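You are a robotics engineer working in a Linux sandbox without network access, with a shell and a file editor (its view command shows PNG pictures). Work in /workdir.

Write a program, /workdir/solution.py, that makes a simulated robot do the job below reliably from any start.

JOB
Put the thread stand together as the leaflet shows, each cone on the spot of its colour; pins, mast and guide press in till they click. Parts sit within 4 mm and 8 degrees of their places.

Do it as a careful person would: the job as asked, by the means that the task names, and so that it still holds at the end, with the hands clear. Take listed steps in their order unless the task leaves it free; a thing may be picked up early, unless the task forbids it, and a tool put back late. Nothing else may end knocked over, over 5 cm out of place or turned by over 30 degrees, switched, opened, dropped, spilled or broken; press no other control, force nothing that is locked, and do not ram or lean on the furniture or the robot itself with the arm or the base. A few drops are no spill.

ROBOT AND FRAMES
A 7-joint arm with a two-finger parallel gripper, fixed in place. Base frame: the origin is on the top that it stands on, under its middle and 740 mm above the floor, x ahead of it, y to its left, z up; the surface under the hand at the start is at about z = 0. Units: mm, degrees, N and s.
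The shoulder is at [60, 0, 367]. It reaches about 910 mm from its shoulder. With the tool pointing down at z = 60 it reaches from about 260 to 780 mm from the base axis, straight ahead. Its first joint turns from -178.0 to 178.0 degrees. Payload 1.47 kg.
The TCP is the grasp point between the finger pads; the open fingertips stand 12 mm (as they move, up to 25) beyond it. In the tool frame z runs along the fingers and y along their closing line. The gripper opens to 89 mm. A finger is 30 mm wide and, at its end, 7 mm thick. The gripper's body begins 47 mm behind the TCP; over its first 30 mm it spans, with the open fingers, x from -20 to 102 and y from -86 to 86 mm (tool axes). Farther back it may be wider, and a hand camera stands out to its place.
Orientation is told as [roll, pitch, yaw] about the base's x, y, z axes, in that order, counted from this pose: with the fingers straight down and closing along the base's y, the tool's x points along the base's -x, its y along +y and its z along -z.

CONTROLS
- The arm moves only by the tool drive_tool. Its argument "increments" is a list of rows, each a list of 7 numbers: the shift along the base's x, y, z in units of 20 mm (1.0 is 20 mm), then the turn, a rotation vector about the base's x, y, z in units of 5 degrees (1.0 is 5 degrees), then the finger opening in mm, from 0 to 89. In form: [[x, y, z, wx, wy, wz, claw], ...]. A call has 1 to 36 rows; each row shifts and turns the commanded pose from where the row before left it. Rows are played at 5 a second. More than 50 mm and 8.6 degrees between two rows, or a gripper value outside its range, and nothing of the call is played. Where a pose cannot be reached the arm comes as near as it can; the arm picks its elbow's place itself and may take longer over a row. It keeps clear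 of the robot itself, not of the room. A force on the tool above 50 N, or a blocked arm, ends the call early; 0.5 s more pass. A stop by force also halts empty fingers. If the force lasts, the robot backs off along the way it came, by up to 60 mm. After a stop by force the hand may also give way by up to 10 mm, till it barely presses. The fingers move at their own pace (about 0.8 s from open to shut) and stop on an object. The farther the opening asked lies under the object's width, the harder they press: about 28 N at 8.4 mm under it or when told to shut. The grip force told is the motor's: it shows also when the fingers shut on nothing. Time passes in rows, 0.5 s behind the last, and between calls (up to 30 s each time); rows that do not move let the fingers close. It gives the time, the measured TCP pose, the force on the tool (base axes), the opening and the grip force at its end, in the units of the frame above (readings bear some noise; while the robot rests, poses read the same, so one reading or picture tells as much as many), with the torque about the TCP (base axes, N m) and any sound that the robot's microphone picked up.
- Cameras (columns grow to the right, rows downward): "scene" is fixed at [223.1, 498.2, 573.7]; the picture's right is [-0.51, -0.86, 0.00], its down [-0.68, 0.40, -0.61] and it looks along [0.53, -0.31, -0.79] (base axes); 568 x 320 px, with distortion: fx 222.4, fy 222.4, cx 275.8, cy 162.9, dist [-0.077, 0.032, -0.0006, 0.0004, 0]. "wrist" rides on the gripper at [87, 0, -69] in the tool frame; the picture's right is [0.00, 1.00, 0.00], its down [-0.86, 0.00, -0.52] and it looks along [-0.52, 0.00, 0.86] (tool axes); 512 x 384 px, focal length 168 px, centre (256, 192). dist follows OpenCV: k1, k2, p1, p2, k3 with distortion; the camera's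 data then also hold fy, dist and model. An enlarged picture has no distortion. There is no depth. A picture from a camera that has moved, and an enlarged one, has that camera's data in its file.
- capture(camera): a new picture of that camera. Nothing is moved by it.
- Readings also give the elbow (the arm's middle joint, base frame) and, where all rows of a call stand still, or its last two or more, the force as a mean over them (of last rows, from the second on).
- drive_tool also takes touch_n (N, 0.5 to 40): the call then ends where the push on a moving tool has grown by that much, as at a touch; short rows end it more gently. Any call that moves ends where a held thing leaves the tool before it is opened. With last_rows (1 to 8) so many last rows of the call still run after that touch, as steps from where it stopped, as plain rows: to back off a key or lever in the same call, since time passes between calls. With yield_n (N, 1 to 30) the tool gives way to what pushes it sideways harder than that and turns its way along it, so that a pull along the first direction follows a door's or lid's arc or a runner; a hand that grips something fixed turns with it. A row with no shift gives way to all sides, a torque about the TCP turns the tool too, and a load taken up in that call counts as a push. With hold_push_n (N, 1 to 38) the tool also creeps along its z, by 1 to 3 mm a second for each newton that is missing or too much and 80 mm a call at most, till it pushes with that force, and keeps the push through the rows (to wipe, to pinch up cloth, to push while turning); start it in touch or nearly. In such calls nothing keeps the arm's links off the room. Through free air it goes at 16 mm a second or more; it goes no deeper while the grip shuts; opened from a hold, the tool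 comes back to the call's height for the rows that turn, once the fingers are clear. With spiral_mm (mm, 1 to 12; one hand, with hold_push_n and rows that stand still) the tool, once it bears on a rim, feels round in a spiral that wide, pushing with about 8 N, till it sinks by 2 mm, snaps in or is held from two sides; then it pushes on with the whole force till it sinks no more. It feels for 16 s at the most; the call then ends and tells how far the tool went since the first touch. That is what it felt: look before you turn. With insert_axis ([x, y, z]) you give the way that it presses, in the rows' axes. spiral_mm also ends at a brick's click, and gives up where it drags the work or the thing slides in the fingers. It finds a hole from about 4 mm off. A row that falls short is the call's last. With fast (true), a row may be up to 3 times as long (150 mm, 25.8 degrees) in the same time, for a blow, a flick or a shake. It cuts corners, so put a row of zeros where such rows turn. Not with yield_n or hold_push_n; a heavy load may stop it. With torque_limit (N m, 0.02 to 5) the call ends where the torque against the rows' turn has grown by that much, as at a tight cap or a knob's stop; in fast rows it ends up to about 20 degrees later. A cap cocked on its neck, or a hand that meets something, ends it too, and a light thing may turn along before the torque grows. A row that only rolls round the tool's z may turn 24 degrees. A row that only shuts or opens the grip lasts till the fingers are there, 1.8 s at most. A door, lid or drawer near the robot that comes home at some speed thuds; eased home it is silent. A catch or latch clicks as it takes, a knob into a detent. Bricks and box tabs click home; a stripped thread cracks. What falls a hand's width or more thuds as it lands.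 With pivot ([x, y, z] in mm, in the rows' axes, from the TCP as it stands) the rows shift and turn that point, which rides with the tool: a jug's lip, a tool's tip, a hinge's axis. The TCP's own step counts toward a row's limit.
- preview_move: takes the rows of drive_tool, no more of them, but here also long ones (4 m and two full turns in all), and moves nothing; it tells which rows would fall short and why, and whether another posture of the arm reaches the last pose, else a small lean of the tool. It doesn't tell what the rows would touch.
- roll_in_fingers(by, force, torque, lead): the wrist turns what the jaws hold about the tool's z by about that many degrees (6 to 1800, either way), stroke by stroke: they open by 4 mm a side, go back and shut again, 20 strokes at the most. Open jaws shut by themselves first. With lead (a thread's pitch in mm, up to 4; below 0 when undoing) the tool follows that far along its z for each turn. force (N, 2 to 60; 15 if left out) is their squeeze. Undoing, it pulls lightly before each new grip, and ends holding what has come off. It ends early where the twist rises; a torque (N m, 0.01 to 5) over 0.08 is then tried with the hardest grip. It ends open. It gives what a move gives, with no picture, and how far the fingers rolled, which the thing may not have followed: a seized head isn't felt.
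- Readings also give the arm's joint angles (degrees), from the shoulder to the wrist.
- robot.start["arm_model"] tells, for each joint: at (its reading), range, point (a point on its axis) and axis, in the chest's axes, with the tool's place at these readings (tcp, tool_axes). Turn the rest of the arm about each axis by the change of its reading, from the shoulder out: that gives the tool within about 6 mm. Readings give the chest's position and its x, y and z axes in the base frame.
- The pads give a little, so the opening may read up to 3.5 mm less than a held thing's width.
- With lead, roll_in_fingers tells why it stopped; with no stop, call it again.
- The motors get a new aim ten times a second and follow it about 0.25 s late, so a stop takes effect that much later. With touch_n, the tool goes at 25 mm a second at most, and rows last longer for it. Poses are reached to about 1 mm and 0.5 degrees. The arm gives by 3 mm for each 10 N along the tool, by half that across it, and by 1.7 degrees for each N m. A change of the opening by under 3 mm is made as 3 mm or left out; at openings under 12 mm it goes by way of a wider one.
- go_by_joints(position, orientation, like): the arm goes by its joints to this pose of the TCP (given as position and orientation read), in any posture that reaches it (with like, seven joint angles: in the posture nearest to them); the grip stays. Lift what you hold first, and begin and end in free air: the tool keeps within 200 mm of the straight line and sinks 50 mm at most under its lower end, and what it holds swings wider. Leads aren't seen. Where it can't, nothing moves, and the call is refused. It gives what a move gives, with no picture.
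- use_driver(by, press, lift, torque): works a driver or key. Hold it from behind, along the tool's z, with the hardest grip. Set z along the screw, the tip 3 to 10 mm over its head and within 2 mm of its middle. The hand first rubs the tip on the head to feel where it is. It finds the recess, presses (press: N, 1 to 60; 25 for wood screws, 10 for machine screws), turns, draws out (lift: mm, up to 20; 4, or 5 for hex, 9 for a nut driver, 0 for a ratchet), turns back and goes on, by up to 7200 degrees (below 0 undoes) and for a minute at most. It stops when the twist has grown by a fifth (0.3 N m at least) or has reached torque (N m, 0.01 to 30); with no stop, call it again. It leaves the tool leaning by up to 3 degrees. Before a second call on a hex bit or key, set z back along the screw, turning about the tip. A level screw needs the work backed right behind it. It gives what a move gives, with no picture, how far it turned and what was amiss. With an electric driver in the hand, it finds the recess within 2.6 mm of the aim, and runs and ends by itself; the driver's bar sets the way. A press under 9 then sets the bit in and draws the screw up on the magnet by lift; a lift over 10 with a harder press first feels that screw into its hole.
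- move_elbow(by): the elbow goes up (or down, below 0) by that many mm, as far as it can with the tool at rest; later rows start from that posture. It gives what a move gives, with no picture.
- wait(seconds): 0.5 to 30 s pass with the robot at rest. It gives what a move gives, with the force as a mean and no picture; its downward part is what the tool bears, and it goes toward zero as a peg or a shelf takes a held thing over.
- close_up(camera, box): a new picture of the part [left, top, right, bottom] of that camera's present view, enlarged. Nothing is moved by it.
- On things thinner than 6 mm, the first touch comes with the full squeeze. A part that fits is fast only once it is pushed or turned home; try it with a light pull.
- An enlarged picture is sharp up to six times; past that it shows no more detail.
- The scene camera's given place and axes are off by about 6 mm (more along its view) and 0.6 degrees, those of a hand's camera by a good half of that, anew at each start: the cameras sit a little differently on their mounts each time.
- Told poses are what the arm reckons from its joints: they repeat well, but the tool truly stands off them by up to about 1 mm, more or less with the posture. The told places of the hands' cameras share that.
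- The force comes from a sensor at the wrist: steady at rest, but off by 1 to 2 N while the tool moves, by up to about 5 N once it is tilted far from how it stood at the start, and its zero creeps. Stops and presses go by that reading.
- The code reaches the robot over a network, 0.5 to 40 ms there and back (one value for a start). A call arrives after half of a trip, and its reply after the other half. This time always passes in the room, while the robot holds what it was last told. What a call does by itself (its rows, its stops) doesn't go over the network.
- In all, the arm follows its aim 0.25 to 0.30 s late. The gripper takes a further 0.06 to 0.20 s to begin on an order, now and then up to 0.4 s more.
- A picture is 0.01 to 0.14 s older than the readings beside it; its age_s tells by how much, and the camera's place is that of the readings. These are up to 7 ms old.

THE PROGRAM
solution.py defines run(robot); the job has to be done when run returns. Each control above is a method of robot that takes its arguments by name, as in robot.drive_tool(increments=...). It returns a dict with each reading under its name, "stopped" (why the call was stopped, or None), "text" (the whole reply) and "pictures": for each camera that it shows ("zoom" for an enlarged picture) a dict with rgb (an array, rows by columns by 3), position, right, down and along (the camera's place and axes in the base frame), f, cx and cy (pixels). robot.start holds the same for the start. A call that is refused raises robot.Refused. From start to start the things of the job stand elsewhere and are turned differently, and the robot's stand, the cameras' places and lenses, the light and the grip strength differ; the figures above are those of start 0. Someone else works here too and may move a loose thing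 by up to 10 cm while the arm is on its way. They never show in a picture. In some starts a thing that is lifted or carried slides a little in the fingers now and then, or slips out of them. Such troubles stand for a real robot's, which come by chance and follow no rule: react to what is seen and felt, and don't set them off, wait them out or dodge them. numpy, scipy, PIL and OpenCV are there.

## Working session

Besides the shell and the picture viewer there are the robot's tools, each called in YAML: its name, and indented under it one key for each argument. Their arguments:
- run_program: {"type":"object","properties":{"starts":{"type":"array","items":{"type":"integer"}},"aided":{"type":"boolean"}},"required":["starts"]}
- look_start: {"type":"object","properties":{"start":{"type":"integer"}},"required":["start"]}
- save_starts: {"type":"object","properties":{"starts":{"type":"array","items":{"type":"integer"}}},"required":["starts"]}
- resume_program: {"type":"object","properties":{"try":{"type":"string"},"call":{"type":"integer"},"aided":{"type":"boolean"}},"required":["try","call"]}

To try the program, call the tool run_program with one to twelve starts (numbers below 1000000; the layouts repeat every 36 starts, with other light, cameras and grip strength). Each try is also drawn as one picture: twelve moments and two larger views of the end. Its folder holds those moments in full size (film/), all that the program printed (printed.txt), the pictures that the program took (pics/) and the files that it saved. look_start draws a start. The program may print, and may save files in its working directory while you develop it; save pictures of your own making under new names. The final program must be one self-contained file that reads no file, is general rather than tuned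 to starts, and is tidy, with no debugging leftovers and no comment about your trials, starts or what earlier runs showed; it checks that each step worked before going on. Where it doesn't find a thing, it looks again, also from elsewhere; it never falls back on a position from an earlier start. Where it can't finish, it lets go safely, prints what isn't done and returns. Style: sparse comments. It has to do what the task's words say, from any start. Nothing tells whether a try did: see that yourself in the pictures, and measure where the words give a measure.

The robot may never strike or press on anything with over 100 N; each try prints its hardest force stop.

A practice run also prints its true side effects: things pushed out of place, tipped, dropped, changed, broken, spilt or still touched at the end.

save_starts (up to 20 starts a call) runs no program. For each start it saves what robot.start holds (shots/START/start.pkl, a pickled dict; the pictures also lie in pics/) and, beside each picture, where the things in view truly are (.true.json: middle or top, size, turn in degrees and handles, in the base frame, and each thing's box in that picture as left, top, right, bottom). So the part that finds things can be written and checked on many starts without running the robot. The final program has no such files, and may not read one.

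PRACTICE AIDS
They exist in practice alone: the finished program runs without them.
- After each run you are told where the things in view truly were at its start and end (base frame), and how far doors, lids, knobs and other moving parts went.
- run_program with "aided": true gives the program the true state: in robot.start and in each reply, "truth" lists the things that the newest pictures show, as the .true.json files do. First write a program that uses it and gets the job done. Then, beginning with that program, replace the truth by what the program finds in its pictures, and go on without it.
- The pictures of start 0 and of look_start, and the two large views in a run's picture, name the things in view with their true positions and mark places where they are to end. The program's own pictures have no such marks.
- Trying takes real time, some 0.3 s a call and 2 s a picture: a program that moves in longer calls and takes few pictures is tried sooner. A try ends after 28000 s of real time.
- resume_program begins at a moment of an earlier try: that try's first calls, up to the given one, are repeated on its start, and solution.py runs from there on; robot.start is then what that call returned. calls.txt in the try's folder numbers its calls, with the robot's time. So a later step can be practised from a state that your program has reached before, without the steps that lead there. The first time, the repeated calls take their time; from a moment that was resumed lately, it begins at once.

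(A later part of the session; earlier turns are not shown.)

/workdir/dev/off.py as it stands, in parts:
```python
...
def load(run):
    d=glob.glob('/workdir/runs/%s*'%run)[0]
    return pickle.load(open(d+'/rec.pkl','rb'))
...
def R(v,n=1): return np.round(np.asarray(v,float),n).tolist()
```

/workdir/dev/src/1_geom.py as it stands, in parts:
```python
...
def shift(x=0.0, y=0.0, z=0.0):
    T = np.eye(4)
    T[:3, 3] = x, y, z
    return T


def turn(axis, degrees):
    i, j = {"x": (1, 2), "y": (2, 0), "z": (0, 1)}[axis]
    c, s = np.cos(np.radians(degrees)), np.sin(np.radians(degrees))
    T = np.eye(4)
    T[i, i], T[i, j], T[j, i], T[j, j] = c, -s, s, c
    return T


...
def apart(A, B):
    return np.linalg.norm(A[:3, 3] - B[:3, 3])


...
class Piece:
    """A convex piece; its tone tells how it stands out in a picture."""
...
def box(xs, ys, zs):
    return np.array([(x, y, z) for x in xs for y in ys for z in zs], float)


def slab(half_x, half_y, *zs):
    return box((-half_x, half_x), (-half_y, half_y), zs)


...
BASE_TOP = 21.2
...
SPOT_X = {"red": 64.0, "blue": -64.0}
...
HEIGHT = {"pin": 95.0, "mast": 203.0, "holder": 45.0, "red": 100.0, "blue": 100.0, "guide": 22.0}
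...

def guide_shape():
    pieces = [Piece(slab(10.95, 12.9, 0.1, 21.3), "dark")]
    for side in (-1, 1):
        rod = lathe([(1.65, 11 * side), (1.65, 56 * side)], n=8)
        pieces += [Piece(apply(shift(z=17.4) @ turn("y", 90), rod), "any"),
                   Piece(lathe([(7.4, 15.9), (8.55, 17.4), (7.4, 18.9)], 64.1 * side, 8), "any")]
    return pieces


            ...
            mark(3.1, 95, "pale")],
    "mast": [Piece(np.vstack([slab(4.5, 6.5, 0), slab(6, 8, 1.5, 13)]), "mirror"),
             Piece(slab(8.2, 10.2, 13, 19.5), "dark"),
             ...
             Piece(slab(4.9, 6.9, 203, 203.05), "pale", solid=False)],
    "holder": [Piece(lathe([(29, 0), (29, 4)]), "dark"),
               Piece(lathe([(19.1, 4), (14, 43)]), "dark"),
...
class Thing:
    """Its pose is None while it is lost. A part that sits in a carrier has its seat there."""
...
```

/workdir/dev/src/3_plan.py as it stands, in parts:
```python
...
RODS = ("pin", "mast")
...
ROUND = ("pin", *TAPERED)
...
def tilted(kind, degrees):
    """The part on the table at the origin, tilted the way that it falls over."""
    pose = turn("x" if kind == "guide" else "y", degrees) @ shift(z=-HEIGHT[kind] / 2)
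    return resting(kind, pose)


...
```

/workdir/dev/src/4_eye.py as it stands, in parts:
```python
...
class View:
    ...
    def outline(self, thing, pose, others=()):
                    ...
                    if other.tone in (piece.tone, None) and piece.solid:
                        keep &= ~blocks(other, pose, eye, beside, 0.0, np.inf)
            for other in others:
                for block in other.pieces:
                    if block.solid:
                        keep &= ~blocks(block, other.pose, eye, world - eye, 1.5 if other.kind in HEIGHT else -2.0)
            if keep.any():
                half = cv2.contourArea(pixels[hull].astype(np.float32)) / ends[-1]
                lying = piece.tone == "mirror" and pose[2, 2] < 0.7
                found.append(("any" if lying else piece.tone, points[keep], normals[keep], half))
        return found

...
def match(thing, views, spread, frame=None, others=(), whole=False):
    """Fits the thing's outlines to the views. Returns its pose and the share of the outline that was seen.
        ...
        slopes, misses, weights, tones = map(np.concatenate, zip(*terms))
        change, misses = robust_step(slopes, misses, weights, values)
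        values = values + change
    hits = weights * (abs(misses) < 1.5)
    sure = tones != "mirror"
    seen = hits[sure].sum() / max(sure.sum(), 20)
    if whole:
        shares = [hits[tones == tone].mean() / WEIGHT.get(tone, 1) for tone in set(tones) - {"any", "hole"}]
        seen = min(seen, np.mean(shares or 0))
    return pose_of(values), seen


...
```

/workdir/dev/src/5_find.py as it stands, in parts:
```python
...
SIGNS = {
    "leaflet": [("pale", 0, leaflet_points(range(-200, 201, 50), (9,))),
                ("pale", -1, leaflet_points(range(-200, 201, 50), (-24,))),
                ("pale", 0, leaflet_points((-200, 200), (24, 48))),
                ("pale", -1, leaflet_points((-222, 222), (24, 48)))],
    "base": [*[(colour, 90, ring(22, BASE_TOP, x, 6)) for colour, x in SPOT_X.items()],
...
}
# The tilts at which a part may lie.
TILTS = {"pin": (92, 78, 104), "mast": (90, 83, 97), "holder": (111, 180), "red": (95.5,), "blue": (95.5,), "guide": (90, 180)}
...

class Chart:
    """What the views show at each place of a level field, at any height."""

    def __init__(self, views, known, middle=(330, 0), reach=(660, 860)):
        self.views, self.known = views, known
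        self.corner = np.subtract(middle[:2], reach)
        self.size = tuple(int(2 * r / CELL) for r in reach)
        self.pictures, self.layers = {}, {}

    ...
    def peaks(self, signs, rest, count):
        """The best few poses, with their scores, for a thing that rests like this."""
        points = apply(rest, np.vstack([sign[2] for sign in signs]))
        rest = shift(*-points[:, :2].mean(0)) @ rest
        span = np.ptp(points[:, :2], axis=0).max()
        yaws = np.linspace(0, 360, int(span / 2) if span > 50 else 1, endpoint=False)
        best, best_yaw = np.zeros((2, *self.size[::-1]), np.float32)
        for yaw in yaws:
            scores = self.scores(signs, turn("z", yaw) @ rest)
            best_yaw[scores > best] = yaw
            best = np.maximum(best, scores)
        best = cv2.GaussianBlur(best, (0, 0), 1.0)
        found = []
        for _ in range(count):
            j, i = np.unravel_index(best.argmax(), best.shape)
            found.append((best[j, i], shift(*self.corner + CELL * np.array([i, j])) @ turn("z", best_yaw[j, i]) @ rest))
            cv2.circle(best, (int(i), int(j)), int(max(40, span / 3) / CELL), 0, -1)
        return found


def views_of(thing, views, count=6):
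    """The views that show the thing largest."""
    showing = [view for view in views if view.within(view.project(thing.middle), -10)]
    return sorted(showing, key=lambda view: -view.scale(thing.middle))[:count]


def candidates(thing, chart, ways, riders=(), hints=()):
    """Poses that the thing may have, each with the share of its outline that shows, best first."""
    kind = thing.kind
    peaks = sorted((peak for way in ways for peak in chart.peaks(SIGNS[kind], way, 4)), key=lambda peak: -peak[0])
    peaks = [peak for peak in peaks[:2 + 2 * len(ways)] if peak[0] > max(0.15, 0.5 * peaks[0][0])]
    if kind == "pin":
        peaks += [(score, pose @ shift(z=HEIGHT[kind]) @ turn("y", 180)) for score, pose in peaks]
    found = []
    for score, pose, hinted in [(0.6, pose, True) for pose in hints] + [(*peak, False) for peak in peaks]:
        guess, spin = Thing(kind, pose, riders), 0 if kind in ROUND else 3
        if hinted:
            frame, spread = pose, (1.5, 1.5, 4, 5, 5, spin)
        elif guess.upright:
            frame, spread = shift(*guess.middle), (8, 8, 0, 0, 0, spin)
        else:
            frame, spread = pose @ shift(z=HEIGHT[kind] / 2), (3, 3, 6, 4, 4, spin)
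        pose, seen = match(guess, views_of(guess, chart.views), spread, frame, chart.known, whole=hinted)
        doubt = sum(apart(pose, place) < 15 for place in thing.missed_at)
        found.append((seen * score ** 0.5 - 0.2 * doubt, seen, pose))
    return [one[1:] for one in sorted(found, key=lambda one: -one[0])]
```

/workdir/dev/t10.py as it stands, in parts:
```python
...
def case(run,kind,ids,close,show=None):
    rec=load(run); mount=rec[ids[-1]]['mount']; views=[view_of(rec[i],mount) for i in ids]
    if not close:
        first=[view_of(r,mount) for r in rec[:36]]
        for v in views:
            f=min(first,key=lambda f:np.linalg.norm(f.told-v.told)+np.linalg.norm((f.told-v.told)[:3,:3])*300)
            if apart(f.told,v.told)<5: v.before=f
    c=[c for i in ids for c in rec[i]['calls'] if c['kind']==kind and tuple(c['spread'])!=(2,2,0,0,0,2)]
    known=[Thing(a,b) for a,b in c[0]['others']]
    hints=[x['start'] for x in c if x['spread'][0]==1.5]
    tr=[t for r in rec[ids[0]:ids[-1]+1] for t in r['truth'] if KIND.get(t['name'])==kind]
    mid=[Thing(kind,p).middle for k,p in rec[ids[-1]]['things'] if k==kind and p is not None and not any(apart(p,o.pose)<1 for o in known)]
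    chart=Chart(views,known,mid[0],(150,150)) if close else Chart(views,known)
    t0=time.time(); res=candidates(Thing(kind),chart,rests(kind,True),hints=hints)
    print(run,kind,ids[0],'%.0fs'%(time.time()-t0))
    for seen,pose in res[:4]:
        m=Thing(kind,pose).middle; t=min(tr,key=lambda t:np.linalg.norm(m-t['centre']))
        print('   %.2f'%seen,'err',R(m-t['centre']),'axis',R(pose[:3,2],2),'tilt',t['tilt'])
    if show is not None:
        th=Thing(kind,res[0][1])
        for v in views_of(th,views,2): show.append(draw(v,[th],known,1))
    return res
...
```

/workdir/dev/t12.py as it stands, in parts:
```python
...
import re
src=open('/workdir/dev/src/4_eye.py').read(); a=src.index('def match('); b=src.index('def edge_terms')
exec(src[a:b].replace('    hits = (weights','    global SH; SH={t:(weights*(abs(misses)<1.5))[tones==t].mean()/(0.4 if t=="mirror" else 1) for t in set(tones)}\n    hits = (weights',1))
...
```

View /workdir/dev/a.png

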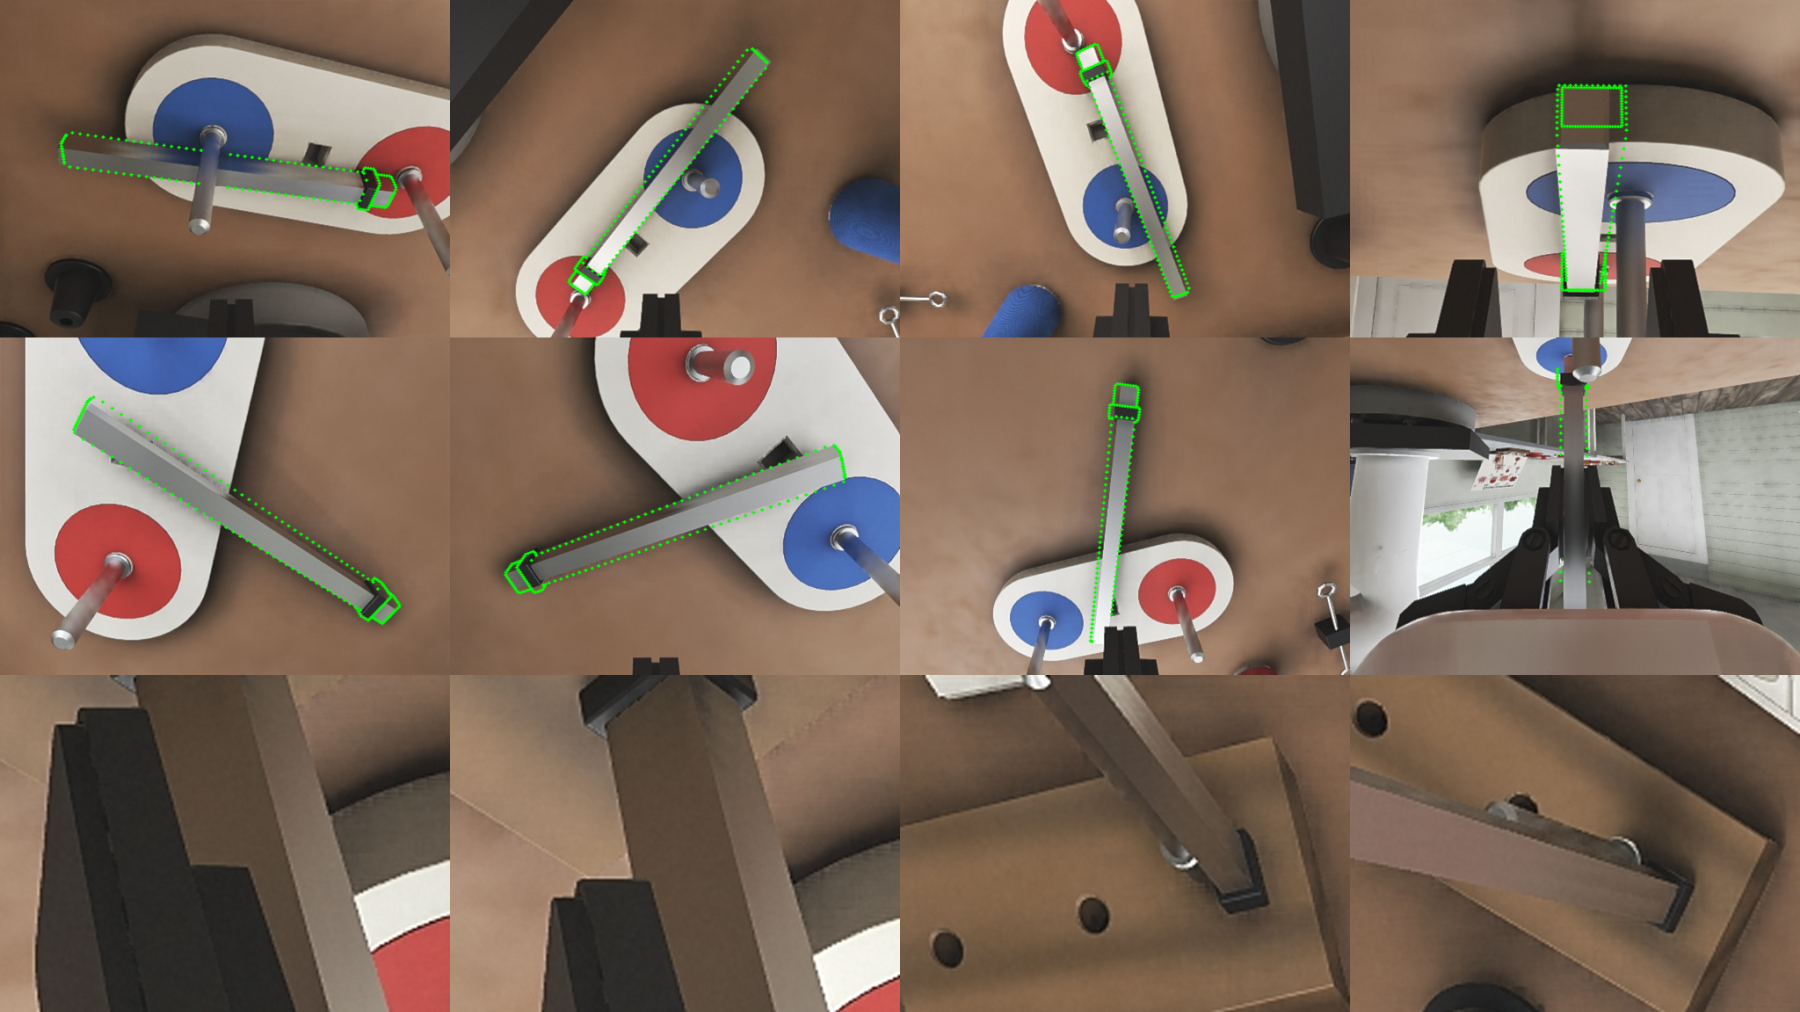

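```bash
cd /workdir
awk '/forget mast call 305/{f=1} f{print} /forget mast call 397/{exit}' runs/017_start24/log.txt | grep -v " aud" | cut -c1-150 | awk '$1!="fit" || $6>0.28 || $4=="base"' | grep -v "^   #3[0-4]" | head -64
```

```text
> forget mast call 305
> survey 340 380 90 call 305
> identify mast call 329
 fit v91 n4 mast seen 0.47 at [53.4, -362.9, 17.6] tilt 98 moved [-8.2, 0.8, 0.9] [0.9, -0.4, 4.2] err [-1.6, -0.9, -3.4] tilt 98 dyaw 87.2
 fit v91 n4 mast seen 0.55 at [57.0, -363.4, 27.2] tilt 96 moved [1.7, -0.3, 8.7] [6.1, 0.4, -0.9] err [2.0, -1.4, 6.2] tilt 98 dyaw -88.0
 fit v91 n4 mast seen 0.40 at [57.6, -363.4, 22.7] tilt 80 moved [-6.3, -2.9, -2.1] [3.4, 0.6, -5.5] err [2.6, -1.4, 1.7] tilt 98 dyaw -87.4
> examine mast call 329
 fit v95 n3 mast seen 0.36 at [56.0, -363.3, 28.9] tilt 93 moved [3.1, -1.3, 4.8] [3.0, 1.1, -0.6] err [1.0, -1.3, 7.9] tilt 98 dyaw -71.3
 fit v95 n3 mast seen 0.42 at [53.3, -361.9, 20.5] tilt 96 moved [-0.1, 0.5, 0.6] [-1.0, -0.3, -0.4] err [-1.7, 0.1, -0.5] tilt 98 dyaw 87.1
 fit v95 n2 mast seen 0.30 at [-22.5, -297.6, 28.5] tilt 91 moved [0.3, 9.9, 1.3] [1.0, -1.3, 5.6] err [-77.5, 64.4, 7.5] tilt 98 dyaw 39.5
> install mast call 342
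> take mast call 342
> plan mast call 343
< plan 130 0 80 19.4 True
 fit v98 n1 mast seen 0.44 at [56.0, -359.1, 20.5] tilt 96 moved [2.1, 2.7, 0.0] [-0.0, -0.0, 0.4] err [1.0, 2.9, -0.5] tilt 98 dyaw 87.5
   #352 drive 7 [57.3, -401.6, 67.5] F [-0.1, 0.4, 0.1] w 26.0 0.0 
   #355 drive 7 [55.3, -392.3, 36.2] F [0.1, 0.4, 0.2] w 26.0 0.1 
   #356 drive [0.7, -0.3, -0.1] [56.5, -393.5, 36.0] F [0.2, 0.0, 0.4] w 26.0 0.1 
   #357 drive [-0.5, 0.9, 0.1] [56.0, -392.2, 36.2] F [0.1, 0.3, 0.2] w 26.0 0.0 
   #358 drive 2 [55.9, -392.2, 36.2] F [-0.1, 0.4, 0.3] w 12.1 28.0 
   #359 drive 4 [56.2, -392.1, 56.1] F [0.1, 0.6, -0.6] w 12.1 27.2 
   #361 drive 4 [55.8, -391.9, 194.6] F [0.0, 0.7, -0.5] w 12.1 27.9 
   #362 drive 19 [29.8, -250.4, 194.4] F [-0.3, 0.5, -0.5] w 12.1 28.0 
> put call 364
 fit v101 n1 base seen 0.00 at [49.4, -249.7, 21.3] tilt 0 moved [0.0, 0.0, 0.0] [0.0, 0.0, 0.0] err [0.4, 0.3, 10.3] tilt 0 dyaw 0.1
!  put Lost base
!  install Lost base
> forget base call 366
> survey 340 380 90 call 366
   #368 drive 6 [30.1, -250.6, 380.7] F [0.3, 0.5, -0.6] w 12.1 27.6 
   #369 drive 13 [-67.3, -314.9, 379.2] F [0.0, 0.3, -0.3] w 12.1 28.1 
   #376 drive 5 [95.7, -338.1, 380.0] F [0.0, 0.1, -0.1] w 12.1 28.1 
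   #383 drive 5 [250.1, -281.3, 380.7] F [0.0, 0.4, -0.3] w 12.1 27.7 
> identify base call 388
 fit v111 n4 base seen 0.85 at [48.8, -249.7, 21.2] tilt 0 moved [-2.2, -1.7, 0.0] [0.0, 0.0, -6.2] err [-0.2, 0.3, 10.2] tilt 0 dyaw 0.1
 fit v111 n4 base seen 0.37 at [5.6, -312.6, 21.2] tilt 0 moved [2.6, -7.6, 0.0] [0.0, 0.0, 0.1] err [-43.4, -62.6, 10.2] tilt 0 dyaw -73.0
 fit v111 n4 base seen 0.40 at [94.9, -185.9, 21.2] tilt 0 moved [4.9, 20.1, 0.0] [0.0, 0.0, 1.6] err [45.9, 64.1, 10.2] tilt 0 dyaw -75.7
 fit v111 n3 base seen 0.48 at [-76.7, -269.4, 21.2] tilt 0 moved [-10.7, -0.4, 0.0] [0.0, 0.0, -1.1] err [-125.7, -19.4, 10.2] tilt 0 dyaw 13.6
> install mast call 388
   #390 drive 14 [29.1, -251.4, 380.6] F [0.1, 0.4, -0.6] w 12.1 27.8 
   #393 drive 6 [29.8, -249.7, 193.8] F [0.1, 0.7, -0.6] w 12.1 27.5 
> put call 393
 fit v115 n1 base seen 0.00 at [48.8, -249.7, 21.2] tilt 0 moved [0.0, 0.0, 0.0] [0.0, 0.0, 0.0] err [-0.2, 0.3, 10.2] tilt 0 dyaw 0.1
!  put Lost base
!  install Lost base
> forget base call 395
> survey 340 380 90 call 395
   #397 drive 6 [29.7, -249.9, 356.0] F [0.2, 0.3, 0.1] w 0.0 22.8 heard: thud stopped in row 5: the held thing left the tool; the commanded pose is 
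!  survey Lost mast
> forget mast call 397
```

```bash
cd /workdir; cp -r dev/src dev/src_v2; python3 - <<'E'
p='dev/src/1_geom.py'; s=open(p).read()
a=s.index('    "mast": [Piece'); b=s.index('    "holder": [Piece')
s=s[:a]+'    "mast": mast_shape(),\n'+s[b:]
s=s.replace('''def guide_shape():''','''def mast_shape():
    pieces = [Piece(np.vstack([slab(4.5, 6.5, 0), slab(6, 8, 1.5, 13)]), "mirror"),
              Piece(slab(8.2, 10.2, 13, 19.5), "dark"),
              Piece(np.vstack([slab(6, 8, 19.5, 201.9), slab(4.9, 6.9, 203)])),
              Piece(slab(4.9, 6.9, 203, 203.05), "pale", solid=False)]
    for side in (-1, 1):
        pieces += [Piece(box((6 * side, 6.05 * side), (-8, 8), (19.5, 201.9)), "mirror", solid=False),
                   Piece(box((-6, 6), (8 * side, 8.05 * side), (19.5, 201.9)), "mirror", solid=False)]
    return pieces


def guide_shape():''')
open(p,'w').write(s)
p='dev/src/4_eye.py'; s=open(p).read()
s=s.replace('''lying = piece.tone == "mirror" and pose[2, 2] < 0.7''','''lying = piece.tone in ("mirror", "pale") and pose[2, 2] < 0.7''')
s=s.replace("np.mean(shares or 0)","np.mean(shares or 1)")
open(p,'w').write(s)
p='dev/src/5_find.py'; s=open(p).read()
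a=s.index('# The tilts at which'); b=s.index('class Chart')
s=s[:a]+'''# The tilts at which a part may have come to rest: on the table, and on the base or the board.
TILTS = {"pin": ((92, 78, 60, 40, 20, 0), (92, 45, 20, 0)),
         "mast": ((90, 83, 97, 70, 110, 50, 130, 30, 150, 12, 168), (90, 0, 20)),
         "holder": ((0, 111, 180, 25), (0, 111)), "guide": ((0, 90, 180), (0, 90)),
         **{colour: ((0, 95.5, 80, 110, 22), (0, 95.5)) for colour in SPOT_X}}


def rests(kind, fallen):
    if not fallen or kind not in TILTS:
        return [np.eye(4)]
    return [shift(z=level) @ tilted(kind, tilt) for level, tilts in zip((0, BASE_TOP), TILTS[kind]) for tilt in tilts]


'''+s[b:]
s=s.replace("int(span / 2) if span > 50 else 1, endpoint","int(span / 2) + 1, endpoint")
a=s.index('def candidates')
s=s[:a]+'''def twins(kind, pose):
    """The pose, and the one that looks much like it."""
    if kind == "pin":
        return [pose, pose @ shift(z=HEIGHT[kind]) @ turn("y", 180)]
    return [pose, pose @ turn("z", 90)] if kind == "mast" else [pose]


def candidates(thing, chart, ways, riders=(), hints=(), guesses=()):
    """Poses that the thing may have, each with the share of its outline that shows, best first.

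    Hints are seats that it may be standing in; guesses are poses from other views.
    """
    kind = thing.kind
    peaks = sorted((peak for way in ways for peak in chart.peaks(SIGNS[kind], way, 4)), key=lambda peak: -peak[0])
    starts, middles = [(peaks[0][0], pose) for pose in guesses], []
    for score, pose in peaks:
        middle = Thing(kind, pose).middle
        crowd = sum(np.linalg.norm(middle - other) < 45 for other in middles)
        if score > max(0.15, 0.5 * peaks[0][0]) and crowd < 3 and len(middles) < 9:
            starts.append((score, pose))
            middles.append(middle)
    starts = [(0.6, pose, True) for pose in hints] + [(score, twin, False) for score, pose in starts for twin in twins(kind, pose)]
    found = []
    for score, pose, hinted in starts:
        guess, spin = Thing(kind, pose, riders), 0 if kind in ROUND else 3
        if hinted:
            frame, spread = pose, (1.5, 1.5, 4, 5, 5, spin)
        elif pose[2, 2] > 0.999 and kind not in RODS:
            frame, spread = shift(*guess.middle), (8, 8, 0, 0, 0, spin)
        else:
            frame, spread = pose @ shift(z=HEIGHT[kind] / 2), (3, 3, 6, 4, 4, spin)
        pose, seen = match(guess, views_of(guess, chart.views), spread, frame, chart.known, whole=kind in RODS)
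        doubt = sum(apart(pose, place) < 15 for place in thing.missed_at)
        found.append((seen * score ** 0.5 - 0.2 * doubt, seen, pose))
    return [one[1:] for one in sorted(found, key=lambda one: -one[0])]


'''
open(p,'w').write(s)
s=open('dev/t10.py').read()
s=s.replace("res=candidates(Thing(kind),chart,rests(kind,True),hints=hints)","res=candidates(Thing(kind),chart,rests(kind,True),hints=hints,guesses=[p for k,p in rec[ids[-1]]['things'] if close and k==kind and p is not None and not any(apart(p,o.pose)<1 for o in known)])")
s=s.replace("'axis',R(pose[:3,2],2),","'axis',R(pose[:3,2],2),'xz %.1f'%pose[2,0],").replace("res[:4]","res[:3]")
s=s.replace("    known=[Thing(a,b) for a,b in c[0]['others']]","    known=[Thing(a,b) for a,b in (c[0]['others'] if c else rec[ids[0]]['things']) if b is not None]")
open('dev/t10.py','w').write(s)
E
python3 - <<'E'
exec(open('/workdir/dev/off.py').read())
for run in ('017_start24','017_start26','017_start27'):
    rec=load(run); print(run,[i for i,r in enumerate(rec) if i>40 and abs(r['tool'][2,3]-380)<3 and abs(rec[i-1]['tool'][2,3]-380)>3][:5])
E
export OMP_NUM_THREADS=1 OPENBLAS_NUM_THREADS=1; python3 dev/t10.py 017_start24:mast:128-130:c 017_start26:mast:74-76:c 017_start24:mast:93-95:c 016_start28:pin:79-81:c 016_start28:pin:53-55:c
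```

```text
017_start24 [82, 102, 116, 133, 157]
017_start26 [64]
017_start27 [43, 69]
017_start24 mast 128 6s
   0.79 err [-0.3, 0.4, 0.2] axis [0.99, 0.11, -0.02] xz -0.0 tilt 91
   0.79 err [-0.2, 0.4, 0.2] axis [0.99, 0.11, -0.02] xz -0.0 tilt 91
   0.54 err [-0.1, -1.5, 2.1] axis [0.99, 0.11, -0.02] xz -1.0 tilt 91
017_start26 mast 74 2s
   0.89 err [-0.4, 0.0, -0.1] axis [-0.11, -0.98, 0.15] xz 0.0 tilt 81
   0.87 err [-0.7, 1.6, 14.2] axis [-0.11, -0.95, 0.29] xz 0.0 tilt 81
   0.85 err [-0.3, -0.1, -3.6] axis [-0.11, -0.99, 0.13] xz 0.0 tilt 81
017_start24 mast 93 4s
   0.64 err [-0.8, -0.2, 0.9] axis [0.02, -0.99, -0.13] xz -0.0 tilt 98
   0.63 err [-0.8, -0.2, 1.2] axis [0.02, -0.99, -0.13] xz -0.0 tilt 98
   0.51 err [1.1, -0.4, 2.8] axis [0.02, -0.99, -0.14] xz -1.0 tilt 98
016_start28 pin 79 3s
   0.38 err [-5.5, 5.7, 1.4] axis [-0.68, 0.73, 0.01] xz -1.0 tilt 94
   0.37 err [-5.0, 7.0, -1.6] axis [0.71, -0.7, 0.05] xz 1.0 tilt 94
   0.25 err [16.1, -16.6, -0.8] axis [-0.6, 0.62, 0.51] xz -0.9 tilt 94
016_start28 pin 53 2s
   0.86 err [-0.2, 0.7, 0.9] axis [0.66, 0.75, -0.02] xz -1.0 tilt 92
   0.85 err [-0.2, 0.7, 1.0] axis [0.66, 0.75, -0.03] xz -1.0 tilt 92
   0.63 err [-0.4, 0.6, 1.1] axis [-0.67, -0.75, 0.03] xz 1.0 tilt 92
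```

```bash
cd /workdir; wc -l dev/src/*.py dev/debug.py; cat dev/build.sh
```

```text
  311 dev/src/1_geom.py
  177 dev/src/2_arm.py
  199 dev/src/3_plan.py
  258 dev/src/4_eye.py
  165 dev/src/5_find.py
  519 dev/src/6_job.py
   62 dev/debug.py
 1691 total
#!/bin/bash
cd /workdir; cat dev/src/*.py > solution.py
[ -n "$1" ] && cat dev/debug.py >> solution.py
[ -n "$1" ] && [ "$1" != debug ] && cat dev/$1.py >> solution.py
python3 -c "import ast;ast.parse(open('solution.py').read())"; wc -l solution.py
```

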